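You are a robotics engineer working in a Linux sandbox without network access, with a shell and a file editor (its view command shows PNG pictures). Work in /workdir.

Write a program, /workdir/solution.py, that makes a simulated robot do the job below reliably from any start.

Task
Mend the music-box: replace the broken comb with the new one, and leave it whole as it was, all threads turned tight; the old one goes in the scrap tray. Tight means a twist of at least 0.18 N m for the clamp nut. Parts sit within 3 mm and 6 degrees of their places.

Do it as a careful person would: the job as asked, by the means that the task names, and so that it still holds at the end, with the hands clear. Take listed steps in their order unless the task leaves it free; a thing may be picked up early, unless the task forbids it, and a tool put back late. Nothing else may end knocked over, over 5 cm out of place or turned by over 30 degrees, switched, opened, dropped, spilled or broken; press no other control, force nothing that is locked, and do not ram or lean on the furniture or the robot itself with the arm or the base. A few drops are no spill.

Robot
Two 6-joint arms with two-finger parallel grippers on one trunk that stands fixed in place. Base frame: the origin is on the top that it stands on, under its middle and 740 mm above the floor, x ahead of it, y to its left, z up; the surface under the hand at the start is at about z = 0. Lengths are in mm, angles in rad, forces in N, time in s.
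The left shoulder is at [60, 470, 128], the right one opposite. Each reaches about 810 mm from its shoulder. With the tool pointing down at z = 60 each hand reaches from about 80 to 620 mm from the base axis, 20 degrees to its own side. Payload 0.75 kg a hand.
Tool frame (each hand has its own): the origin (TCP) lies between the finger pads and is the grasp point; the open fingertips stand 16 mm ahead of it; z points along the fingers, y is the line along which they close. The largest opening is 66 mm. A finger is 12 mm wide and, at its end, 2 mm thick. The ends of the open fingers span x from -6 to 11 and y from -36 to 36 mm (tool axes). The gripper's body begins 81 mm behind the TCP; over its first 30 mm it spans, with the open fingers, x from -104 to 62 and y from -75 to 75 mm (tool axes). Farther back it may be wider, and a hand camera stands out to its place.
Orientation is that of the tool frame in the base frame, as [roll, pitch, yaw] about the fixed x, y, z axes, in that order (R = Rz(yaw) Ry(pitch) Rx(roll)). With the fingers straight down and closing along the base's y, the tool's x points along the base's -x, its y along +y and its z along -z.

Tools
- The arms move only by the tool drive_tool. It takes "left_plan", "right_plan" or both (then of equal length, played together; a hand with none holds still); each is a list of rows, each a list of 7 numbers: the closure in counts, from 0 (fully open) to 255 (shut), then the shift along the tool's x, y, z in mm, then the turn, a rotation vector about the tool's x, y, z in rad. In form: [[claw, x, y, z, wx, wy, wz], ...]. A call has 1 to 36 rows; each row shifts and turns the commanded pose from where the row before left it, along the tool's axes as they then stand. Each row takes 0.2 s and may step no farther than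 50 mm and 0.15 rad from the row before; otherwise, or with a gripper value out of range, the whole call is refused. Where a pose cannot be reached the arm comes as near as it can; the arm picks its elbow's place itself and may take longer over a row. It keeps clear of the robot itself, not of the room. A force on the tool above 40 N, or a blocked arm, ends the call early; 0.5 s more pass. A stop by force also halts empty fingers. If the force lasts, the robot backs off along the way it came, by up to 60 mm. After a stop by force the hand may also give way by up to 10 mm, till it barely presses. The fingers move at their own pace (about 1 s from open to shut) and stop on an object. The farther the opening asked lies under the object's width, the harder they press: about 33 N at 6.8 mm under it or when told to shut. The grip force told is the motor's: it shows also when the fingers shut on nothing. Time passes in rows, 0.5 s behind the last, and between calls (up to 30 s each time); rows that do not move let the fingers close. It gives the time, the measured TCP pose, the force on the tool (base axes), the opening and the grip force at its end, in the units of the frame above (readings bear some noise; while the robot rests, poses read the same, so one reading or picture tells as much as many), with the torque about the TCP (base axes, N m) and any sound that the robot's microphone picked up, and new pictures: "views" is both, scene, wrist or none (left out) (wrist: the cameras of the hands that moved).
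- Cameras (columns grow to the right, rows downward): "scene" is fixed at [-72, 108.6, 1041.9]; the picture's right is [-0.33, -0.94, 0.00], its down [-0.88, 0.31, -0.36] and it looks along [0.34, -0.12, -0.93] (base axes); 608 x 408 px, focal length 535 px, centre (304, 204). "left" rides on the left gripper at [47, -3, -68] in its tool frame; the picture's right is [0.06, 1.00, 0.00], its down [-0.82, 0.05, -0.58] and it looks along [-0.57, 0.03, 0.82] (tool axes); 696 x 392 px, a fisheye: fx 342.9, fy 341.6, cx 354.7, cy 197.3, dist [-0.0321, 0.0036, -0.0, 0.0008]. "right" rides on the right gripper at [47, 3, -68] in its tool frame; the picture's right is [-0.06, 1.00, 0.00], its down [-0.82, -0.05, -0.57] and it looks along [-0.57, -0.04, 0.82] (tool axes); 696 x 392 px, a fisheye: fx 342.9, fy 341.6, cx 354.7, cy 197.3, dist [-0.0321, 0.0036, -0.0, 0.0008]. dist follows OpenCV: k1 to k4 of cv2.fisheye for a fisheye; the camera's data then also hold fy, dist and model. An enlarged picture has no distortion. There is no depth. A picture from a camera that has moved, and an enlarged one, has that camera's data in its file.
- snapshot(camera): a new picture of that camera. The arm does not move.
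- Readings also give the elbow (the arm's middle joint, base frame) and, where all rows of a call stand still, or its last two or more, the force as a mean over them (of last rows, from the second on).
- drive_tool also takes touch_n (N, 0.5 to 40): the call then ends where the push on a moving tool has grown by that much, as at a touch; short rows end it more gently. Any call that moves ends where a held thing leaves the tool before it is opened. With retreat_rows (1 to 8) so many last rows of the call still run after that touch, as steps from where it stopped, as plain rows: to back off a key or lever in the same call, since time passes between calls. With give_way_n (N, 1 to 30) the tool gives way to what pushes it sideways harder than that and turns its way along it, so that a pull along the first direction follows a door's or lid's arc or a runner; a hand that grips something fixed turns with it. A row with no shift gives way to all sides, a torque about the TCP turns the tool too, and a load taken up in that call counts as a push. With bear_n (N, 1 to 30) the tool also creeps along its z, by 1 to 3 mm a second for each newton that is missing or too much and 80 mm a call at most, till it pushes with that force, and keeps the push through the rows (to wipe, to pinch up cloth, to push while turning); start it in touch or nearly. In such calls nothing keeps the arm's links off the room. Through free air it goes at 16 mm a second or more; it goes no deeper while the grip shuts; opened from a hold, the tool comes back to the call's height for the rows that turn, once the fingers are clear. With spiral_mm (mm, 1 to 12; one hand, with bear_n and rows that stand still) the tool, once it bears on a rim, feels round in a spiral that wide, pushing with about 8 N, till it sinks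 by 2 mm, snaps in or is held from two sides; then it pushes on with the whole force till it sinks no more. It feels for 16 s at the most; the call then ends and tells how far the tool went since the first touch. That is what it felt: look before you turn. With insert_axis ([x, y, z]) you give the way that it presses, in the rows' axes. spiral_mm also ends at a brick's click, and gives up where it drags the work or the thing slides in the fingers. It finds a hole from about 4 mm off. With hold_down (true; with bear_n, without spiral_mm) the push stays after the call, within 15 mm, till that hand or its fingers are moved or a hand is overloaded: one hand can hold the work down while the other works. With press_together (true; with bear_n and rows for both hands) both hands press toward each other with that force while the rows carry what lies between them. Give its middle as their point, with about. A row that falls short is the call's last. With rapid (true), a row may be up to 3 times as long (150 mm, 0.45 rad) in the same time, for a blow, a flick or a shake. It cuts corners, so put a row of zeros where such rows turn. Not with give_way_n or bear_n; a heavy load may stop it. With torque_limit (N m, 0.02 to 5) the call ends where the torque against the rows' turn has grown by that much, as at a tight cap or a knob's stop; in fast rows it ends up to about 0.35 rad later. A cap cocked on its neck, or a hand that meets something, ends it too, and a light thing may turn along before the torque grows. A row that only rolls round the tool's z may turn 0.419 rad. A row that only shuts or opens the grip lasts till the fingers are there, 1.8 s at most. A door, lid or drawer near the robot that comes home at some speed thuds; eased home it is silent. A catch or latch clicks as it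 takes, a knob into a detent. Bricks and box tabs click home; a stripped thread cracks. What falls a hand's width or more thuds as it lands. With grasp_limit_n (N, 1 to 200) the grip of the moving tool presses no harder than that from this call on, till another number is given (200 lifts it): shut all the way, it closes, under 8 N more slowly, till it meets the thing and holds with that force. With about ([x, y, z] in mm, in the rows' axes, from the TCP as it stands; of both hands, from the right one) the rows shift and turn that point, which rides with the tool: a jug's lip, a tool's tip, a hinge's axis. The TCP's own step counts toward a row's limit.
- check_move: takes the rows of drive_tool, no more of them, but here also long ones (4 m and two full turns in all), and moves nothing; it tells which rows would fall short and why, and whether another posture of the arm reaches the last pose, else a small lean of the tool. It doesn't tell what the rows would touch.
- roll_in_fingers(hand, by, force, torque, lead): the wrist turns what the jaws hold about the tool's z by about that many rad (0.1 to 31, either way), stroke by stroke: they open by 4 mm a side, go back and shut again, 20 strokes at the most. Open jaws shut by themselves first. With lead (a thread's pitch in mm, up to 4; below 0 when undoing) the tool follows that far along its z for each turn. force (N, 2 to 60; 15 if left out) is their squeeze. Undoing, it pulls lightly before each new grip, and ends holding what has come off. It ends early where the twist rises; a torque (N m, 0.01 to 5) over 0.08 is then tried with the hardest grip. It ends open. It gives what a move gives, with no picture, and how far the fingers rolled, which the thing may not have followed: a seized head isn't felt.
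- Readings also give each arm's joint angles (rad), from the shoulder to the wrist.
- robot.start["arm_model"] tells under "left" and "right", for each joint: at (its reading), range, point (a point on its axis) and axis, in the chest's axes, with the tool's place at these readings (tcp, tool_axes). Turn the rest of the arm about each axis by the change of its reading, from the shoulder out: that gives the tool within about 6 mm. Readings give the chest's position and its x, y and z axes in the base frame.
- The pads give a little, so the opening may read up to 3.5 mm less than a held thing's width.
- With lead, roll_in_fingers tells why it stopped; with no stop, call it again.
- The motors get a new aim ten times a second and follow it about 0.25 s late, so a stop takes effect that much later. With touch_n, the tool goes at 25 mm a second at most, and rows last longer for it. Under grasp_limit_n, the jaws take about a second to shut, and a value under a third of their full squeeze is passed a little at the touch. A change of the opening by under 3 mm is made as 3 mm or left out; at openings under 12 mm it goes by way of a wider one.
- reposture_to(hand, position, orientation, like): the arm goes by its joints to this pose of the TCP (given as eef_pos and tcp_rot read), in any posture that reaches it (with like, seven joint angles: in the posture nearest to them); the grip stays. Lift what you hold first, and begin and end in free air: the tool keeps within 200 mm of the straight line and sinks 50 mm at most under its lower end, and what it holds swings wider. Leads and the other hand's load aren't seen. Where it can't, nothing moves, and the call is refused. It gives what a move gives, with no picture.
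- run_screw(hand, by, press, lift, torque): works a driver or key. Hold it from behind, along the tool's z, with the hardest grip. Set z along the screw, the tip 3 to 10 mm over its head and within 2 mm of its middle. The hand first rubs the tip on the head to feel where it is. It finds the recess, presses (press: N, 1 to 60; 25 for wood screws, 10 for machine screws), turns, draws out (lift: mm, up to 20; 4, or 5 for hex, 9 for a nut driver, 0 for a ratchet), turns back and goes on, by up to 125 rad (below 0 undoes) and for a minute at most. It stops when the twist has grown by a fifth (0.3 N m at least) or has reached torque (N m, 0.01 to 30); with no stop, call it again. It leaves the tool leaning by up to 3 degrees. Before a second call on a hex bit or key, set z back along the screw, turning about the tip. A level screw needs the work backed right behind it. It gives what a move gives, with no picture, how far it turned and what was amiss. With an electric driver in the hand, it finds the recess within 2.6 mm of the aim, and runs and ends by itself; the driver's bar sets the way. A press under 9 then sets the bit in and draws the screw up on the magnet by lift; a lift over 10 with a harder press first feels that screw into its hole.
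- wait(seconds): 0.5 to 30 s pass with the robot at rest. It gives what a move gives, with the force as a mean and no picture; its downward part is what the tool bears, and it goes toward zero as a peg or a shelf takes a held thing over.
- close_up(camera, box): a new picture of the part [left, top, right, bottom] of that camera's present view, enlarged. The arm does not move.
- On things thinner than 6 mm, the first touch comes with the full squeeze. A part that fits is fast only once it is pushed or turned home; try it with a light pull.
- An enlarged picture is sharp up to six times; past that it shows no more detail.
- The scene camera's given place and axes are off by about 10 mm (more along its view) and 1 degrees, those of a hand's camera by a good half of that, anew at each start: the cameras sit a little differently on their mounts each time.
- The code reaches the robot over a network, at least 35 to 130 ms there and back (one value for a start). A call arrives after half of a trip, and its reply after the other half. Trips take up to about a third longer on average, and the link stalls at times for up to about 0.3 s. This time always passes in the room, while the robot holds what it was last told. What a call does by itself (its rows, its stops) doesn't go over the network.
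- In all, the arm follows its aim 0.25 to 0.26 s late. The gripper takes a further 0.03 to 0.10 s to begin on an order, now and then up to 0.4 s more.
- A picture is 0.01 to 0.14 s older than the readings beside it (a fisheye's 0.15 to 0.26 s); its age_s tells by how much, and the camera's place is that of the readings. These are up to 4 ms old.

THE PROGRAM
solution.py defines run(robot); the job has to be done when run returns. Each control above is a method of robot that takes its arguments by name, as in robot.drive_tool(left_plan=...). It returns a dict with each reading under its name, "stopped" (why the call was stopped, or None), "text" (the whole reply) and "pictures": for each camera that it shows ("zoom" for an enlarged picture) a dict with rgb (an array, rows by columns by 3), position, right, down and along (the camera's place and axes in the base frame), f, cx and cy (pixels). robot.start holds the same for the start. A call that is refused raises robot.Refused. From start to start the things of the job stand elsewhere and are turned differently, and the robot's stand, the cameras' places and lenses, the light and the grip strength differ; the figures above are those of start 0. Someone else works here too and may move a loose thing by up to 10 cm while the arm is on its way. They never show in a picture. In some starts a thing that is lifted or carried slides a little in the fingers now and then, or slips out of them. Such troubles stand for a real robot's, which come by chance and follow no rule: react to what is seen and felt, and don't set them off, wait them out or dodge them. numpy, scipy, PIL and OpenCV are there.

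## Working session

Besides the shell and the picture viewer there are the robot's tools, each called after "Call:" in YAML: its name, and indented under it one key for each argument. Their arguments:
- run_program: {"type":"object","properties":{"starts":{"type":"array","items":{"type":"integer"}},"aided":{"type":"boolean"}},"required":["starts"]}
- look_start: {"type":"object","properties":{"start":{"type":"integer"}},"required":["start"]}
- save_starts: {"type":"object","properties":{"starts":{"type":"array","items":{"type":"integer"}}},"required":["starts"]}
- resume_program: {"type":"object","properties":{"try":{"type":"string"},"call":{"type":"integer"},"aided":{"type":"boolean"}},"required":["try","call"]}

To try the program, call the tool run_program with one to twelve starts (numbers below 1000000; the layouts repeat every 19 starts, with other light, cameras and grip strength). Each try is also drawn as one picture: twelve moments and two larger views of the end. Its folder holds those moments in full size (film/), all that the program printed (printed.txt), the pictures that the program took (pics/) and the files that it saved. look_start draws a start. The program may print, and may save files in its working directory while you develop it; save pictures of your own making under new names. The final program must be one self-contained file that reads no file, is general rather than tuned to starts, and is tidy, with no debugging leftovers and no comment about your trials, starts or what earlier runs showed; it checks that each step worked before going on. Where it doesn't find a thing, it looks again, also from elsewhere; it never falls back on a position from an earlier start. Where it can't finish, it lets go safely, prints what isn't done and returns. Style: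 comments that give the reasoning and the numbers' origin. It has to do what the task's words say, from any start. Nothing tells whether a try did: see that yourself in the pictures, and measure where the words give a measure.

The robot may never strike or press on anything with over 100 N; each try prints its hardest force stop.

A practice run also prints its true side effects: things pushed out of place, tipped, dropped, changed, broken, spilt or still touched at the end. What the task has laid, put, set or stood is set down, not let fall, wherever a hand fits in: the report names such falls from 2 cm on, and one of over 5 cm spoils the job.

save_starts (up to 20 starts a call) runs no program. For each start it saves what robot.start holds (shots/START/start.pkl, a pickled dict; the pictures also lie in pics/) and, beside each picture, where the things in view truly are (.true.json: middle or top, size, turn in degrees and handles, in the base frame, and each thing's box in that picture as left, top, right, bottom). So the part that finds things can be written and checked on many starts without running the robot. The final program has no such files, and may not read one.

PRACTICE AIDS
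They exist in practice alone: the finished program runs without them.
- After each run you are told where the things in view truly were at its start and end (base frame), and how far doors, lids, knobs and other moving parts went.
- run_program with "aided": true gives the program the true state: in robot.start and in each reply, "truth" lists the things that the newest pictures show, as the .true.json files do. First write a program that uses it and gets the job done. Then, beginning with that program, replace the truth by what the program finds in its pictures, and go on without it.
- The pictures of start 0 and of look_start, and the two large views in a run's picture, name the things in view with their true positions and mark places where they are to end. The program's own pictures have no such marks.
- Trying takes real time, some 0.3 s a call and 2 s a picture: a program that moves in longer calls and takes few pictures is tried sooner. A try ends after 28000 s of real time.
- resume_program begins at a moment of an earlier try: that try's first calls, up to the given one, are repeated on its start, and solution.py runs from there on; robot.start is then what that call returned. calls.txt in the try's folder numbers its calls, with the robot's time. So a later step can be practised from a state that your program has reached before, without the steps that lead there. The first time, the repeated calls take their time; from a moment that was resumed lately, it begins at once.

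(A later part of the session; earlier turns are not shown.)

```bash
cd /workdir && cat src/50_sight.py src/40_hand.py
```

```text
# ---------------------------------------------------------------- keeping track of the things

class Trouble(Exception):
    """A step did not work out."""


# The part of the table that the arms serve, as its middle and its reach along x and y.
TABLE_MIDDLE, TABLE_REACH = np.array([230.0, 0.0, 0.0]), (290, 520)
# Right fits find 60 to 95 % of a thing's edges, wrong ones under half. Glare and shade can cost a right one more,
# so less will do where the thing shows just where it was expected.
SURE, LIKELY = 0.55, 0.4
WIDE = (8, 6, 4, 3, 2, 1.5)


def laid_flat(place, height):
    return flat(*place[:2, 3], heading_of(place), height)


def facing_as_before(thing, place):
    """A flat nut looks the same all round, and the bar from both ends. They keep the heading nearest to their last."""
    turned = wrap(heading_of(thing.place) - heading_of(place))
    if not thing.swing:
        return place @ flat(0, 0, turned)
    return place @ flat(0, 0, math.pi) if isinstance(thing, Bar) and abs(turned) > math.pi / 2 else place


class World:
    """What is known of the things, and the ways to look at them."""

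    def __init__(self, robot):
        readings = dict(robot.start)
        self.hands = [Hand(robot, side, readings) for side in ('left', 'right')]
        self.box, self.tray = Box(), Tray()
        self.old, self.new = Comb('broken comb', 'rust', LESS_RED | DARKER), Comb('new comb', 'steel', WARMER | DARKER)
        self.bar, self.nuts = Bar(), [Nut(-1), Nut(1)]
        self.things = [self.box, self.tray, self.old, self.new, self.bar, *self.nuts]
        for part in (self.old, self.bar, *self.nuts):
            part.give(self.box, part.seat)
        # Where each hand last saw the box.
        self.box_for = {}

    def model(self, thing):
        return model_of(thing, self.things)

    def load(self, hand):
        return next((thing for thing in self.things if thing.holder is hand), None)

    def check_hold(self, hand):
        part = self.load(hand)
        if part and hand.gap < part.width - 6:
            part.give(None)
            part.lost_by = hand
            raise Trouble(f'the {part.name} has slipped out of the {hand.side} hand')

    def sweep(self, view, thing, centre, reach, headings, step, doubt):
        """Fits of a thing at the likeliest places in a wide area, best first."""
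        sightings = [(view, self.model(thing))]
        starts = scan(*sightings[0], centre, reach, headings, step, most=6)
        # A wrist that is tilted against its readings shows a tall thing askew, so edges are also sought farther off.
        fits = [best_of(fit(sightings, start, doubt, first + WIDE) for first in ((), (16, 12))) for _, start in starts]
        return sorted(fits, key=lambda f: -f.score)

    def without_others(self, view, thing):
        """Masks the other things on the table, whose many edges could pass for this one's."""
        for other in self.things:
            if other is not thing and other.known and other.holder is None:
                view = view.without(other.place, other.bulk)
        return view

    def may_be(self, view, thing, fitted):
        """The round feet of the trunk and the arms could pass for a nut, and so could the leaflet's pictures, beyond the work."""
        at = fitted.place[:3, 3]
        return (fitted.score > LIKELY and thing.has_its_colour(view, fitted.place)
                and np.hypot(*at[:2]) > 60 and min(hand.distance(at) for hand in self.hands) > 110 and at[0] < 470)

    def hints(self, thing):
        """Where on the table the scene camera may be showing a thing, best first. These places are some 20 mm off."""
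        view = self.without_others(View(self.hands[0].call('snapshot', camera='scene')['pictures']['scene']), thing)
        fits = []
        for posture in thing.postures:
            thing.lie(posture)
            headings = np.radians(range(0, 360 if thing.swing else 1, max(thing.stride, 6)))
            fits += self.sweep(view, thing, TABLE_MIDDLE, TABLE_REACH, headings, 3.0, [20, 20, 8, 0.015, 0.015, 0.1])
        places = []
        for f in sorted(fits, key=lambda f: -f.score):
            if self.may_be(view, thing, f) and all(apart(f.place, other) > 15 for other in places):
                places.append(laid_flat(f.place, 0))
        return places

    def fit_around(self, view, thing, guess, doubt, reach, pivot=(0, 0, 0)):
        """The best fit from the last known place, or from the likeliest places within reach of it."""
        reaches = WIDE
        if isinstance(thing, Nut) and np.linalg.norm(view.eye(thing.place)) < 130:
            # This close a nut's knurls are 3 px deep, and its rim is their mean.
            view, reaches = view.copy().smooth(2.0), (8, 6, 5, 5)
        sightings = [(view, self.model(thing))]
        step = max(1.0, max(reach) / 6)
        starts = [start for _, start in search(*sightings[0], thing.place, lattice(reach, [step] * 3), span=2.5, most=2)]
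        return best_of(fit(sightings, guess, doubt, reaches, start, pivot) for start in [thing.place, *starts])

    def look(self, hand):
        """A picture from a hand's camera, with the fingers and their load masked. Measures how the load sits in them."""
        whole = hand.look()
        view, part = hand.without_fingers(whole), self.load(hand)
        if part is None:
            return view
        self.check_hold(hand)
        # A nut stands out in front of the fingers.
        shown = whole if isinstance(part, Nut) else view
        guess, pivot = hand.tool @ part.as_gripped, apply(inverse(part.local), [0, 0, TIP - 5])
        best = self.fit_around(shown, part, guess, part.play, (0, 0, 0), pivot)
        if best.score < SURE + 0.1:
            slid = self.fit_around(shown, part, part.place, part.play + part.slide, (6, 6, 6), pivot)
            if slid.score > max(best.score + 0.1, LIKELY):
                best, part.as_gripped = slid, inverse(hand.tool) @ slid.place
        self.note(hand, 'held', part, best)
        if best.score > LIKELY:
            part.place = best.place
        return view.without(part.place, [shrunk(block, -1.5) for block in part.blocks])

    def see(self, hand, thing):
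        """Measures where a thing is in a new picture from that hand. Tells whether it was found."""
        view = self.look(hand)
        if thing.holder is None:
            return self.see_standing(hand, thing, view)
        return self.see_standing(hand, thing.holder, view) and self.see_resting(thing, view)

    def see_resting(self, part, view):
        """Fits a part on the box or in the tray."""
        level = tilt_of(part.local) < 0.01
        if part.on_studs and tilt_of(part.local) < 0.1:
            # The studs leave it half a millimetre of play, but it may be stuck anywhere up their length.
            tilt = 0.002 if isinstance(part, Nut) else 0.03
            guess = self.box.place @ shift(z=part.raised) @ part.seat
            best = self.fit_around(view, part, guess, [0.3, 0.3, 4, tilt, tilt, 0.007], (0, 0, 12))
        else:
            doubt = [3, 3, 0.1, 0.002, 0.002, 0.05] if level else [3, 3, 2, 0.04, 0.04, 0.05]
            best = self.fit_around(view, part, part.place, doubt, (12, 12, 0))
        self.note(part.holder.seen_by, 'part', part, best)
        if best.score < LIKELY:
            return False
        height = part.local[2, 3]
        part.place = facing_as_before(part, best.place)
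        if part.seated or level and not part.on_studs:
            part.local = laid_flat(part.local, part.seat[2, 3] if part.seated else height)
        return True

    def see_standing(self, hand, thing, view):
        """Fits a thing on the table, first where it is expected and then all round there.

        It stands level and at a known height, which tells the readings' error in tilt and height.
        """
        if thing is self.box and thing.seen_by and hand in self.box_for and apart(self.box_for[hand], thing.place) < 35:
            # The two arms' readings disagree by up to 25 mm, so each hand goes by its own last sighting.
            thing.place = self.box_for[hand]
        guess = thing.place
        far, askew = hand.doubt()
        if isinstance(thing, Nut):
            # It is too small to tell a tilt.
            askew = 0.004
        best, needed = Fit(guess), SURE
        if hand.anchored_at is not None:
            pivot = apply(inverse(guess), hand.tool[:3, 3])
            doubt = [far] * 3 + [askew, askew, askew + (0.05 if thing.posture == 1 else 0.01)]
            best = self.fit_around(view, thing, guess, doubt, [2 * far, 2 * far, far], pivot)
            if thing.seen_by is hand and np.linalg.norm(apply(best.place, pivot) - hand.tool[:3, 3]) < 2 * far:
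                needed = LIKELY
        if best.score < SURE + 0.1 or thing.seen_by is not hand:
            wide = self.sweep(view, thing, guess[:3, 3], 130, thing.headings(), 3.0, [20, 20, 12, askew, askew, 0.1])[0]
            # A corner or two can be fitted in many ways, so it takes a good part of a thing to show that it has moved.
            part_seen = wide.count / len(self.model(thing)(view.eye(wide.place)))
            if wide.score > max(best.score + 0.03, SURE) and wide.score * part_seen > 0.22:
                best = wide
        self.note(hand, 'see', thing, best)
        # Its long edges alone fit anywhere along the box.
        if best.score < needed or tilt_of(best.place) > 0.2 or thing is self.box and best.spread[:3].max() > 2.5:
            return False
        seen = facing_as_before(thing, best.place)
        rot, turned = levelling(seen), wrap(heading_of(guess) - heading_of(seen))
        if hand.anchored_at is None and abs(turned) < 0.15:
            # The scene camera's headings are good to a degree or two, better than those of a wrist.
            rot = turn([0, 0, turned]) @ rot
        tcp = hand.tool[:3, 3]
        known = shift(*tcp) @ pose(rot) @ shift(*-tcp) @ seen
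        if abs(known[2, 3] - guess[2, 3]) > 2 * far + 6:
            return False
        known[2, 3] = guess[2, 3]
        hand.anchor(seen, known)
        view.camera = hand.tool @ hand.mount
        thing.place, thing.seen_by = known, hand
        if thing is self.box:
            self.box_for[hand] = known
        return True


# ---------------------------------------------------------------- the arms

OPENING = 66.0
ROLL_LIMIT, BEND_LIMIT = 3.05, 2.17
SHOULDER_HEIGHT = 113.0
# The readings list seven joints, of which the third is a blank.
JOINTS = [0, 1, 3, 4, 5, 6]
# The joints stick within 5 to 14 mrad of their aim, the last one has play besides. Those that stand still while the
# hand goes down are shaken loose before a fine move, by these shares of a swing that dies away.
SHAKE = np.array([0.8, 0, 0, 1, 0, 1.7])
# How far each joint trails its aim while it moves (rad), from stepping it to and fro.
DRAG = np.array([0.0022, 0.012, 0.008, 0.0035, 0.005, 0.0015])
# A wall may stand this close beside a shoulder.
ELBOW_ROOM = 105.0


class Hand:
    """An arm with its gripper and camera. It takes and gives true poses, and allows for the readings' error."""

    def __init__(self, robot, side, readings):
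        self.robot, self.side, self.readings = robot, side, readings
        self.sign = 1 if side == 'left' else -1
        arm = readings['arm_model'][side]
        chest = pose(np.transpose(readings['chest axes']), readings['chest position'])
        self.joint_zero = np.array(arm['at'])[JOINTS]
        self.joint_points = apply(chest, arm['point'])[JOINTS]
        self.joint_axes = unit(np.array(arm['axis']) @ chest[:3, :3].T)[JOINTS]
        self.shoulder = self.joint_points[0, :2]
        # The camera's place on the gripper as the robot's description gives it; calibrate() refines it.
        s = self.sign
        axes = np.column_stack([[0.06 * s, 0.9982, 0], [-0.817, 0.049 * s, -0.5745], [-0.5735, 0.035 * s, 0.8185]])
        self.mount = pose(Rotation.from_matrix(axes).as_matrix(), [47, -2.8 * s, -68.1])
        self.error_turn, self.error_shift = np.eye(3), np.zeros(3)
        self.claw = 255 * (1 - self.gap / OPENING)
        self.anchored_at, self.calibrated = None, False
        # Where the arm has been told to be, and how far each joint trails that.
        self.aim, self.lag = self.read, np.zeros(6)

    def reading(self, name):
        return np.array(self.readings[f'{self.side}_{name}'])

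    @property
    def gap(self):
        return float(self.reading('finger_gap'))

    @property
    def read(self):
        return pose(Rotation.from_euler('xyz', self.reading('tcp_rot')).as_matrix(), self.reading('eef_pos'))

    def bearing(self, point):
        away = np.asarray(point)[:2] - self.shoulder
        return math.atan2(away[1], away[0])

    def distance(self, point):
        return np.linalg.norm(np.asarray(point)[:2] - self.shoulder)

    def error_at(self, point):
        """The readings' error sits mostly in the wrist, so it swings round the shoulder with the arm."""
        swing = turn([0, 0, self.bearing(point)])
        return swing @ self.error_turn @ swing.T, swing @ self.error_shift

    @property
    def tool(self):
        read = self.read
        rot, pos = self.error_at(read[:3, 3])
        return pose(rot @ read[:3, :3], read[:3, 3] + pos)

    place = tool

    def as_read(self, target):
        point = target[:3, 3]
        for _ in range(3):
            rot, pos = self.error_at(point)
            point = target[:3, 3] - pos
        return pose(rot.T @ target[:3, :3], point)

    def anchor(self, seen, known):
        """Learns the readings' error from a thing that shows at one pose and is known to be at another."""
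        true, read = known @ inverse(seen) @ self.tool, self.read
        swing = turn([0, 0, self.bearing(read[:3, 3])])
        self.error_turn = swing.T @ true[:3, :3] @ read[:3, :3].T @ swing
        self.error_shift = swing.T @ (true[:3, 3] - read[:3, 3])
        self.anchored_at = read

    def doubt(self):
        """How far the tool may be from where it is thought to be (mm, rad): this grows with the way since the last anchor."""
        if self.anchored_at is None:
            return 12.0, 0.06
        way = as_twist(inverse(self.anchored_at) @ self.read)
        way = np.linalg.norm(way[:3]) + 60 * np.linalg.norm(way[3:])
        return min(0.8 + 0.04 * way, 8.0), min(0.008 + 0.00015 * way, 0.035)

    def roll_for(self, target):
        """The last joint's angle at a downward pose: 0 with the camera on the shoulder's side."""
        return wrap(heading_of(target) - self.bearing(target[:3, 3]) - math.pi)

    def limits(self, read, spare=1.0):
        """How near a pose is to each of the arm's limits, and the way off it. 1 is at the limit, less some room to spare.

        The wrist lies 185 mm behind the TCP, and both links are 303 mm long and 85 mm thick. The elbow's room comes last.
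        """
        wrist, body = apply(read, [[0, 0, -185], [-25, 0, -100]])
        out, distance, height = unit(wrist[:2] - self.shoulder), self.distance(wrist), wrist[2] - SHOULDER_HEIGHT
        span, slope = math.hypot(distance, height), math.atan2(height, distance)
        fold = math.acos(min(span / 606, 1))
        bend = math.acos(np.clip(np.r_[out * math.cos(slope - fold), math.sin(slope - fold)] @ read[:3, 2], -1, 1))
        # By check_move the gripper meets the arm's foot 125 mm from the shoulder, or 175 mm when it stands across, and
        # the trunk, a post on the base axis, when the middle of its body is 100 mm from there.
        nearest = 127 + 13 * spare + min(70 * abs(math.sin(self.roll_for(read))), 50)
        # A nearly straight arm reads its joints' friction as 20 N and more.
        return [(span / (602 - 14 * spare), -out), (bend / (BEND_LIMIT - 0.1 * spare), -out), (nearest / distance, out),
                ((100 + 3 * spare) / np.hypot(*body[:2]), unit(body[:2])),
                ((85 - 303 * math.cos(slope + fold)) * abs(out[1]) / ELBOW_ROOM, out)]

    def within_reach(self, target):
        """The nearest pose that the arm reaches. Above the work it also keeps its elbow in."""
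        read = self.as_read(target)
        for _ in range(100):
            share, way = max(self.limits(read)[:None if target[2, 3] > 110 else -1], key=lambda limit: limit[0])
            if share <= 1:
                break
            read, target = shift(*3 * way) @ read, shift(*3 * way) @ target
        return target

    def strain(self, target, spare=1.0):
        """Under 1 if the arm can work at and over a pose; the less, the easier. With no spare it can just get there."""
        read = self.as_read(target)
        *shares, elbow = (share for share, _ in self.limits(shift(z=15 + 25 * spare) @ read, spare))
        return max(*shares, min(elbow, 0.98), abs(self.roll_for(read)) / (ROLL_LIMIT - 0.03 - 0.22 * spare))

    def jacobian(self):
        """How the tool shifts and turns (base axes) with each joint."""
        link, columns = np.eye(4), []
        changes = self.reading('joint angles')[JOINTS] - self.joint_zero
        for point, axis, change in zip(self.joint_points, self.joint_axes, changes):
            along = link[:3, :3] @ axis
            columns.append(np.r_[np.cross(along, self.read[:3, 3] - apply(link, point)), along])
            link = link @ shift(*point) @ pose(turn(axis * change)) @ shift(*-point)
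        return np.transpose(columns)

    def call(self, control, **arguments):
        reply = getattr(self.robot, control)(**arguments)
        self.readings.update(reply)
        if reply.get('stopped') or 'bear_n' in arguments:
            # These set the aim back to where the arm is.
            self.aim, self.lag = self.read, np.zeros(6)
        return reply

    def play(self, rows, **options):
        for row in rows:
            self.aim = self.aim @ twist(row[1:])
        return self.call('drive_tool', **{f'{self.side}_plan': rows}, **options)['stopped']

    def rows(self, poses, step, turn_step):
        """Rows of drive_tool that lead from the present reading through these poses, also given as read."""
        rows, here = [], self.read
        for there in poses:
            whole = inverse(here) @ there
            rotation = turn_vector(whole)
            n = max(1, math.ceil(max(np.linalg.norm(whole[:3, 3]) / step, np.linalg.norm(rotation) / turn_step)))
            rows += [[round(self.claw), *map(float, turn(-rotation * k / n) @ whole[:3, 3] / n), *map(float, rotation / n)]
                     for k in range(n)]
            here = there
        return rows

    def drive(self, poses, step=30.0, turn_step=0.12, **options):
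        """Goes through poses given as read. Returns why it was stopped, or None."""
        start, rows = self.read, self.rows(poses, step, turn_step)
        for first in range(0, len(rows), 36):
            stopped = self.play(rows[first:first + 36], **options)
            if stopped:
                return stopped
        for here, there in zip([start] + poses, poses):
            self.lag = np.clip(self.lag + self.joint_change(here, there), -DRAG, DRAG)
        return None

    def glide(self, poses, *steps):
        """A move through free air. Where it ends, the joints trail their aim by their drag alone."""
        stopped = self.drive(poses, *steps)
        self.aim = self.with_joints(self.read, self.lag)
        return stopped

    def relax(self):
        """Takes back what the arm was told and has not done. It then neither pushes nor creeps on."""
        self.drive([self.read @ inverse(self.aim) @ self.read])
        self.lag = np.zeros(6)

    def joint_change(self, here, there):
        return np.linalg.solve(self.jacobian(), np.r_[there[:3, 3] - here[:3, 3], turn_vector(there[:3, :3] @ here[:3, :3].T)])

    def with_joints(self, place, change):
        motion = self.jacobian() @ change
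        return pose(turn(motion[3:]) @ place[:3, :3], place[:3, 3] + motion[:3])

    def creep(self, target, share=1.0, **options):
        """A short straight move. Joints that turn back are first led through their drag, or the hand would stray by 4 mm."""
        start, end = self.read, self.as_read(target)
        change = self.joint_change(start, end)
        lead = np.where(np.abs(change) > 0.0015, share * (DRAG * np.sign(change) - self.lag), 0)
        return self.drive([self.with_joints(start, lead), self.with_joints(end, lead)], **options)

    def nudge(self, x=0.0, y=0.0, z=0.0, **options):
        return self.drive([shift(x, y, z) @ self.read], **options)

    def way_to(self, target):
        """Poses along a long straight move. The hand rolls the way that keeps its last joint in range."""
        start = self.tool
        roll = self.roll_for(self.as_read(target)) - self.roll_for(self.read)

        def heading_at(k):
            return roll * k + wrap(self.bearing((1 - k) * start[:3, 3] + k * target[:3, 3]) - self.bearing(start[:3, 3]))
        lean = turn_vector(turn([0, 0, -heading_at(1)]) @ target[:3, :3] @ start[:3, :3].T)
        n = max(1, math.ceil(max(abs(heading_at(1)) / 0.11, apart(target, start) / 20)))
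        return [pose(turn([0, 0, heading_at(k)]) @ turn(lean * k) @ start[:3, :3], (1 - k) * start[:3, 3] + k * target[:3, 3])
                for k in np.arange(n + 1) / n]

    def approach(self, target, gain=1.0):
        """A fine move in free air, good to about half a millimetre: comes down on the target from 16 mm above."""
        end = self.read @ twist(gain * as_twist(inverse(self.read) @ self.as_read(target)))
        heights = (16, 16, 13, 10, 7.5, 5.5, 4, 2.5, 1.5, 0.5)
        swings = np.geomspace(0.026, 0.007, len(heights)) * (-1) ** np.arange(len(heights))
        path = [shift(z=z) @ self.with_joints(end, a * SHAKE) for z, a in zip(heights, swings)]
        return self.glide(path + [end])

    def roll(self, angle, rise=0.0, step=0.4, **options):
        """Turns about the fingers' axis, anticlockwise as seen from above."""
        n = max(1, math.ceil(abs(angle) / step))
        return self.play([[round(self.claw), 0, 0, -rise / n, 0, 0, -angle / n]] * n, **options)

    def feel_down(self):
        """Bears lightly on what is under the load and feels round in a spiral till it sinks."""
        self.play([[round(self.claw), 0, 0, 0, 0, 0, 0]] * 2, bear_n=4, spiral_mm=3)

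    def open_to(self, gap, **options):
        self.claw = 255 * (1 - gap / OPENING)
        self.drive([self.read], **options)

    def look(self):
        """A new picture from the hand's camera. Pictures come 0.2 s late, so the arm settles first."""
        self.call('wait', seconds=0.5)
        return View(self.call('snapshot', camera=self.side)['pictures'][self.side], self.tool @ self.mount)

    def without_fingers(self, view):
        view = view.copy()
        for sign in (-1, 1):
            a, b, c, d, e = view.seen(self.tool, finger_corners(self.gap, sign))
            # From their roots the fingers run on to the picture's side and bottom.
            far = view.picture['cx'] + sign * 400
            view.cover(np.array([a, b, c, d, e, 3 * e - 2 * d, [far, 500], [far, a[1] - 8], a + [sign * 40, -8]]), 3)
        return view

    def calibrate(self):
        """Finds where the camera sits from the outline of the fingers at two openings."""
        sightings = []
        for gap in (24.0, 50.0):
            self.open_to(gap)
            view, edges = View(self.look().picture, np.eye(4)), finger_edges(self.gap).moved(inverse(self.mount))
            sightings.append((view, lambda eye, edges=edges: edges))
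        # Cameras sit off by about 3 mm across their view, 7 mm along it and a third of a degree.
        starts = search(*sightings[-1], np.eye(4), lattice((12, 12, 21), (1.5, 1.5, 3)), span=5)
        best = best_of(fit(sightings, np.eye(4), [3, 3, 7] + [0.006] * 3, start=start) for _, start in starts)
        if best.share > 0.6:
            self.mount, self.calibrated = self.mount @ inverse(best.place), True
```

```bash
cd /workdir && cat src/10_geometry.py src/30_models.py
```

```text
"""Mends the music-box: nuts and clamp bar off, broken comb into the scrap tray, new comb on, bar back, nuts tight.

The arms' readings are too far off for this work, so each move is made by sight: the things' edges are fitted in the
pictures of the hand that is about to act, and the last millimetre is found by feel. Each step is checked, and after a
mishap the parts are looked for and the step is taken up again.
"""

import copy
import functools
import itertools
import math

import cv2
import numpy as np
from scipy.spatial.transform import Rotation


# ---------------------------------------------------------------- geometry
# Poses are 4 x 4 matrices, lengths mm, angles rad.

def pose(rot=None, pos=(0, 0, 0)):
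    m = np.eye(4)
    if rot is not None:
        m[:3, :3] = rot
    m[:3, 3] = pos
    return m


def shift(x=0.0, y=0.0, z=0.0):
    return pose(pos=(x, y, z))


def turn(vector):
    return cv2.Rodrigues(np.asarray(vector, float))[0]


def turn_vector(rot):
    return Rotation.from_matrix(rot[:3, :3]).as_rotvec()


def twist(v):
    """The pose that shifts by v[:3] and turns by the rotation vector v[3:]."""
    return pose(turn(v[3:]), v[:3])


def as_twist(m):
    return np.r_[m[:3, 3], turn_vector(m)]


def flat(x, y, heading, z=0.0):
    return twist([x, y, z, 0, 0, heading])


def inverse(m):
    return pose(m[:3, :3].T, -m[:3, :3].T @ m[:3, 3])


def apply(m, points):
    return np.asarray(points, float) @ m[:3, :3].T + m[:3, 3]


def apart(a, b):
    """The level distance between two poses."""
    return np.linalg.norm(a[:2, 3] - b[:2, 3])


def heading_of(m):
    return math.atan2(m[1, 0], m[0, 0])


def tilt_of(m):
    return math.acos(np.clip(m[2, 2], -1, 1))


def wrap(angle):
    return (angle + math.pi) % (2 * math.pi) - math.pi


def unit(v):
    v = np.asarray(v, float)
    return v / (np.linalg.norm(v, axis=-1, keepdims=True) + 1e-12)


def levelling(m):
    """The smallest turn that sets a pose's z upright."""
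    axis = np.cross(m[:3, 2], [0, 0, 1])
    return turn(unit(axis) * tilt_of(m))


def downward(pos, heading):
    """A tool pose with the fingers straight down and the tool's x (the camera's side) at that heading."""
    c, s = math.cos(heading), math.sin(heading)
    return pose([[c, s, 0], [s, -c, 0], [0, 0, -1]], pos)


# ---------------------------------------------------------------- shapes
# Sizes were measured in enlarged pictures. Each thing's frame has its origin under its middle and x along its length.
# On the box, y points from the studs to the cylinder. A block is (x0, x1, y0, y1, z0, z1).

WOOD = (-149.3, 149.3, -79.3, 79.3, 0.4, 21.2)
PLATE = (-134.3, 134.3, -67.0, 67.0, 22.0, 26.2)
BED = (-61.8, 61.8, -48.9, -22.3, 26.2, 42.0)
WORKS = [(-116, 73, 17, 64, 27, 70), (-126, 120, 31, 53, 27, 62), (88, 126, 32, 52, 62, 82)]
STUDS = [(-45.0, -39.0, -39.0, -33.0, 42.0, 68.0), (39.0, 45.0, -39.0, -33.0, 42.0, 68.0)]
SCREW_X, SCREW_Y, SCREW_TOP = 125.8, 58.1, 29.0
STUD_X, STUD_Y, STUD_TOP, STUD_RADIUS, STUD_TIP = 42.0, -36.0, 68.0, 3.0, 2.0
HOLE_RADIUS, COMB_HOLE_Y = 3.55, -21.0
TRAY, TRAY_FLOOR, TRAY_WALL = (-90.0, 90.0, -65.0, 65.0, 0.0, 25.0), 4.0, 6.0
BAR, BAR_ON_EDGE = (-60.0, 60.0, -11.0, 11.0, 0.0, 7.8), (-60.0, 60.0, -3.9, 3.9, 0.0, 22.0)
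NUT_RADIUS, NUT_HEIGHT, NUT_HOLE = 13.05, 14.0, 3.16
HUB_RADIUS, HUB_HEIGHT = 7.0, 5.0
COMB_BACK = (-59.9, 59.9, -33.75, -8.0, 0.0, 10.0)
COMB_TEETH = (-58.15, 58.15, -12.0, 34.75, 7.0, 9.45)

# Where the parts belong on the box.
COMB_SEAT = shift(0, -15, 42)
BAR_SEAT = shift(0, STUD_Y, 52)
NUT_SEATS = {end: shift(end * STUD_X, STUD_Y, 60) for end in (-1, 1)}
# The nuts wait on the bare plate beside the bed, out of the fingers' way.
NUT_RESTS = {end: shift(end * 96, STUD_Y, PLATE[5]) for end in (-1, 1)}

# A finger's outline as its camera sees it, from the front of its root round the tip to the back of its root.
# Tool frame, y counted from the finger's inner face.
FINGER = np.array([[15.3, 18.1, -20], [8.4, 1.45, 16], [8.4, -0.1, 16], [-1.5, -0.1, 16], [-14.2, 3.4, -18]])
TIP = 16.0
# The gripper's body meets the table when the hand slants by 48 degrees one way or 60 the other. A quarter turn
# from this slant stays 8 degrees short of both.
SLANT = math.radians(39)


def finger_corners(gap, sign):
    return (FINGER + [0, gap / 2, 0]) * [1, sign, 1]


def finger_edges(gap):
    edges = Edges()
    for sign in (-1, 1):
        a, b, c, d, e = finger_corners(gap, sign)
        edges += line(a, b, [1, sign, 0], LIGHTER, 3) + line(b, c, [1, 0, 1], LIGHTER)
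        edges += line(c, d, [0, -sign, 0], LIGHTER, 1.7) + line(d, e, [0, -sign, 0], LIGHTER, 2)
    return edges


def shrunk(block, by):
    return np.array(block) + np.tile([by, -by], 3)


class Thing:
    """A rigid thing. It stands on the table, or its holder (the box, the tray, a hand) carries it.

    edges(eye) gives its edges as seen from a point in its own frame. Its blocks hide edges behind them; its bulk is
    what a hand has to keep clear of.
    """

    blocks = ()
    # How far it may have been turned since a hand last saw it, and the steps in which that is searched (degrees).
    swing, stride = 40, 5
    postures = (0,)

    def __init__(self, name):
        self.name, self.bulk, self.posture = name, self.blocks, 0
        self.holder, self.local, self.seen_by, self.lost_by = None, None, None, None

    def lie(self, posture):
        self.posture = posture

    def has_its_colour(self, view, place):
        """A large thing is known well enough by its edges."""
        return True

    @property
    def known(self):
        return self.local is not None and not self.lost_by and (not isinstance(self.holder, Thing) or self.holder.known)

    @property
    def place(self):
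        return self.local if self.holder is None else self.holder.place @ self.local

    @place.setter
    def place(self, place):
        self.local = place if self.holder is None else inverse(self.holder.place) @ place

    def headings(self):
        """The headings at which it has to be looked for."""
        swing = self.swing if self.seen_by or not self.swing else 180
        return heading_of(self.place) + np.radians(range(-swing, swing + 1, self.stride))

    def give(self, holder, local=None):
        """Passes it to another holder, where it is or at that holder's given spot."""
        place = self.place if local is None else None
        self.holder, self.local = holder, local
        if local is None:
            self.place = place


class Box(Thing):
    blocks = [BED, *WORKS]

    def __init__(self):
        super().__init__('music-box')
        self.bulk = [*self.blocks, WOOD, PLATE, *STUDS]

    def edges(self, eye):
        edges = outline(WOOD, eye, LIGHTER, 6, rounding=3.7) + outline(PLATE, eye, LESS_YELLOW, 6)
        edges += outline(BED, eye, WARMER, weight=0.6)
        for end in (-1, 1):
            for side in (-1, 1):
                edges += ring(end * SCREW_X, side * SCREW_Y, SCREW_TOP, 1.6, LIGHTER, 8)
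            edges += upright(end * STUD_X, STUD_Y, BED[5] + 1, STUD_TOP - 1.5, STUD_RADIUS, eye, ANY)
            edges += ring(end * STUD_X, STUD_Y, STUD_TOP, STUD_TIP, ANY, 8)
        return edges


class Tray(Thing):
    def __init__(self):
        super().__init__('scrap tray')
        x0, x1, y0, y1, _, top = TRAY
        self.bulk = [(x0, x1, y0, y1, 0, TRAY_FLOOR), *[(x, x + TRAY_WALL, y0, y1, 0, top) for x in (x0, x1 - TRAY_WALL)],
                     *[(x0, x1, y, y + TRAY_WALL, 0, top) for y in (y0, y1 - TRAY_WALL)]]

    def edges(self, eye):
        return outline(TRAY, eye, LESS_RED, 6, rounding=1.0)


class Part(Thing):
    """A thing that gets picked up.

    grips are poses of the TCP in its frame, width is what the jaws read on it, and play is how far it may settle in
    them: along and about its own axes, at the fingertips. slide is how much farther it may go if it slips.
    """

    swing = 180
    slide = (3, 3, 3, 0.05, 0.1, 0.05)
    # The score that a close look has to reach after a fall.
    convincing = 0.6
    # How far the pictures may be wrong about its height over the box.
    seen_within = 4.5

    def __init__(self, name, seat, grips, width, play):
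        super().__init__(name)
        self.seat, self.grips, self.width, self.play = seat, grips, width, np.array(play)
        self.as_gripped, self.failed = None, []

    def holds(self):
        """All the grips by which it can be got out of a tight spot."""
        return self.grips

    def misses(self, hand, grip):
        """How often that hand and grip have failed since it was last picked up."""
        return sum(other is hand and np.allclose(tried, grip) for other, tried in self.failed)

    def width_at(self, grip):
        return self.width

    def tool_at(self, grip):
        return self.place @ grip

    @property
    def held(self):
        return self.holder is not None and not isinstance(self.holder, Thing)

    @property
    def raised(self):
        """How far over its seat it is, while the box holds it."""
        return self.local[2, 3] - self.seat[2, 3]

    @property
    def on_studs(self):
        return (isinstance(self.holder, Box) and self.posture == 0
                and np.linalg.norm((self.local - self.seat)[:2, 3]) < 3 and self.local[2, 3] < STUD_TOP + 3)

    @property
    def seated(self):
        """Whether it is right down at both studs, as far as that can be seen."""
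        return self.on_studs and self.raised + STUD_X * abs(self.local[2, 0]) < self.seen_within and abs(self.local[2, 1]) < 0.08

    def holes(self, y, z):
        """With the studs in them they make no clear edges."""
        ends = () if self.on_studs else (-1, 1)
        return sum((ring(end * STUD_X, y, z, HOLE_RADIUS, ANY if self.held else LIGHTER, 14) for end in ends), Edges())


def end_grip(end, x, y, z, lean=0.0):
    """The fingers across a long part near one end, with the camera outward, so that it looks along the part."""
    return downward([end * x, y, z], 0 if end > 0 else math.pi) @ twist([0, 0, 0, 0, lean, 0])


class Comb(Part):
    """At 68 mm a comb is too wide for the jaws. But its back stands out 2 mm beyond the teeth at each end, and there it
    can be pinched, with one finger's slanting flank right up against the teeth's plate."""

    blocks = [COMB_BACK, COMB_TEETH]
    # Its colour bears a fit out, and its teeth may be hidden under the cylinder.
    convincing = 0.5

    def __init__(self, name, shade, kind):
        grips = [end_grip(end, 62.7, COMB_HOLE_Y, TIP + 1.0, 0.04) for end in (-1, 1)]
        super().__init__(name, COMB_SEAT, grips, 24.5, [1.5, 1.5, 0.7, 0.06, 0.06, 0.05])
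        self.shade, self.kind = shade, kind

    def has_its_colour(self, view, place):
        return view.shade(place, lattice((54, 8, 0), (6, 4, 1)) + [0, COMB_HOLE_Y, COMB_BACK[5]]) == self.shade

    def edges(self, eye):
        """The rim of its top. Its sides mirror what lies around them, so they make no edges."""
        (_, length, rear, step, _, top), (_, span, _, front, _, teeth) = self.blocks
        kind = self.kind | (REDDER if self.lost_by or isinstance(self.holder, Tray) else 0)
        edges = line([1 - length, rear, top], [length - 1, rear, top], [0, -1, 0], kind, 3)
        edges += line([1 - span, front, teeth], [span - 1, front, teeth], [0, 1, 0], kind, 5)
        for end in (-1, 1):
            edges += line([end * length, rear + 1, top], [end * length, step - 1, top], [end, 0, 0], kind, 2)
            edges += line([end * span, step + 1, teeth], [end * span, front - 1, teeth], [end, 0, 0], kind, 4)
        return edges + self.holes(COMB_HOLE_Y, top)


class Bar(Part):
    """It is the same on both faces. After a fall it may stand on its edge, which is posture 1."""

    postures = (0, 1)

    def __init__(self):
        grips = [end_grip(end, 26, 0, TIP + 2.0) for end in (-1, 1)]
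        super().__init__('clamp bar', BAR_SEAT, grips, 21.4, [1.0, 1.5, 1.0, 0.04, 0.02, 0.03])
        self.lie(0)

    def lie(self, posture):
        self.posture = posture
        self.blocks = self.bulk = [BAR_ON_EDGE if posture else BAR]

    def has_its_colour(self, view, place):
        """In the glare of the lamp it is as white as steel."""
        return view.shade(place, lattice((54, 2, 0), (6, 2, 1)) + [0, 0, self.blocks[0][5]]) in ('brass', 'steel')

    def holds(self):
        return self.grips if self.on_studs else [end_grip(end, x, 0, TIP + 2.0) for x in (26, 0, 48) for end in (-1, 1)]

    def edges(self, eye):
        if self.posture:
            # Only its short ends tell it from the box's long edges, so they count for more.
            edges = outline(BAR_ON_EDGE, eye, LESS_YELLOW, 2)
            edges.weight += 4 * np.abs(edges.along[:, 1])
            return edges
        return outline(BAR, eye, LESS_YELLOW | REDDER | DARKER, 3, top=True) + self.holes(0, BAR[5])


class Nut(Part):
    """A knurled disc on a hub. It is taken with the camera behind the box, from where the box shows best.

    After a fall it may stand on its rim or lie on its face. These postures are one and two quarter turns about its
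    frame's x. The frame itself stays level, under the disc's middle.
    """

    # Its tilt cannot be told from its rim.
    slide = (3, 3, 3, 0, 0, 0)
    postures, stride, seen_within = (0, 1, 2), 12, 2.0
    # For each posture: the height of the disc's middle, and of the fingertips round it.
    middles, tips = (9.5, 12.6, 4.5), (4.5, 8.0, 2.5)
    across = 23.9

    def __init__(self, end):
        super().__init__('left nut' if end < 0 else 'right nut', NUT_SEATS[end], [], 0, [2.0, 1.5, 2.5, 0.015, 0.015, 0.01])
        self.rest = NUT_RESTS[end]
        self.lie(0)

    def lie(self, posture):
        self.posture, self.swing, self.width = posture, 180 * (posture == 1), self.across
        self.shape = twist([0, 0, self.middles[posture], -posture * math.pi / 2, 0, 0]) @ shift(z=-self.middles[0])
        on_rim, level = (-11, 11, -9, 5, 0, 2 * self.middles[1]), (-11, 11, -11, 11, 0, NUT_HEIGHT)
        self.blocks = self.bulk = [on_rim if posture == 1 else level]
        self.grips = [self.grip_at(-math.pi / 2)]

    def grip_at(self, heading):
        return downward([0, 0, TIP + self.tips[self.posture]], heading)

    def holds(self):
        if self.posture == 1:
            by_faces = [shift(y=-2) @ self.grip_at(heading) for heading in (0, math.pi)]
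            return [self.grip_at(end * math.pi / 2) for end in (-1, 1)] + by_faces
        # One that leans is taken by the two sides that are level.
        grips = [self.grip_at(heading) for heading in np.radians(range(-90, 270, 15))]
        return [grip for grip in grips if abs((self.place @ grip)[2, 1]) < 0.12]

    def width_at(self, grip):
        """Across its faces the pads meet the hub, or the disc alone."""
        return 11.0 if self.posture == 1 and abs(grip[1, 1]) > 0.7 else self.across

    def tool_at(self, grip):
        """The fingers do not follow its lean."""
        middle = apply(self.place, [0, 0, self.middles[self.posture]])
        return shift(*middle) @ pose(levelling(self.place)) @ shift(*-middle) @ self.place @ grip

    def has_its_colour(self, view, place):
        """On the picture's scale of warmth, steel reads under 0.7, and brass and the tray read from 1.2 to 5."""
        within = np.concatenate([ring(0, 0, z, radius, ANY).points for z in (7, 12) for radius in (6, 10)])
        return np.percentile(view.sample(view.layers, view.seen(place @ self.shape, within))[:, 2], 25) < 1

    def turning_grip(self):
        """A slanting grip that keeps the fingertips 2 mm off the table, before and after a quarter turn."""
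        x, z = (4.0, 12.5) if self.posture == 1 else (0.0, 14.0)
        return downward([0, 0, self.middles[self.posture]], -math.pi / 2) @ twist([0, 0, 0, 0, SLANT, 0]) @ shift(-x, 0, -z)

    def edges(self, eye):
        """Its knurled rim is a rougher edge than its hole, and its wall mirrors what it stands on."""
        eye = apply(inverse(self.shape), eye)
        edges = Edges()
        for z, up, radius in ((NUT_HEIGHT, 1, NUT_RADIUS), (HUB_HEIGHT, -1, NUT_RADIUS), (0, -1, HUB_RADIUS)):
            rim = ring(0, 0, z, radius, WARMER if self.on_studs else ANY, int(7.7 * radius), 0.3)
            if (eye[2] - z) * up > 0:
                edges += rim
            elif self.posture == 1:
                edges += rim[((eye - rim.points) * rim.out).sum(1) > 0]
        if self.posture == 1:
            edges += upright(0, 0, HUB_HEIGHT, NUT_HEIGHT, NUT_RADIUS, eye, ANY, 1.0)
        if abs(eye[2] - NUT_HEIGHT / 2) > 0.4 * np.linalg.norm(eye[:2]):
            edges += ring(0, 0, NUT_HEIGHT * (eye[2] > 0), NUT_HOLE, LIGHTER | COOLER, 18)
        # The disc hides the hub from above, and the hub hides part of the disc from below.
        z, radius = (HUB_HEIGHT, NUT_RADIUS) if eye[2] > HUB_HEIGHT else (0, HUB_RADIUS)
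        way = (z - edges.points[:, 2:]) / (eye[2] - edges.points[:, 2:])
        crossing = edges.points + way * (eye - edges.points)
        return edges[(way[:, 0] < 1e-6) | (np.linalg.norm(crossing[:, :2], axis=1) > radius)].moved(self.shape)


def model_of(thing, things):
    """A thing's edges with those of the parts on it, less what it and its neighbours hide."""
    root = thing.holder if isinstance(thing.holder, Thing) else thing
    family = [(other, other.local if other.holder is thing else inverse(thing.place) @ other.place)
              for other in things if other is not thing and root in (other, other.holder) and not other.lost_by]
    # A nut's edges already leave out what it hides of itself.
    family += [] if isinstance(thing, Nut) else [(thing, np.eye(4))]

    def model(eye):
        edges = thing.edges(eye)
        for part, place in family:
            if part.holder is thing:
                # Parts have play on their studs, so they count for less.
                edges += part.edges(apply(inverse(place), eye)).moved(place, 0.4)
        hidden = np.zeros(len(edges), bool)
        for part, place in family:
            back = inverse(place)
            hidden |= behind(apply(back, edges.points), apply(back, eye), [shrunk(block, 0.8) for block in part.blocks])
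        return edges[~hidden]
    return model
```

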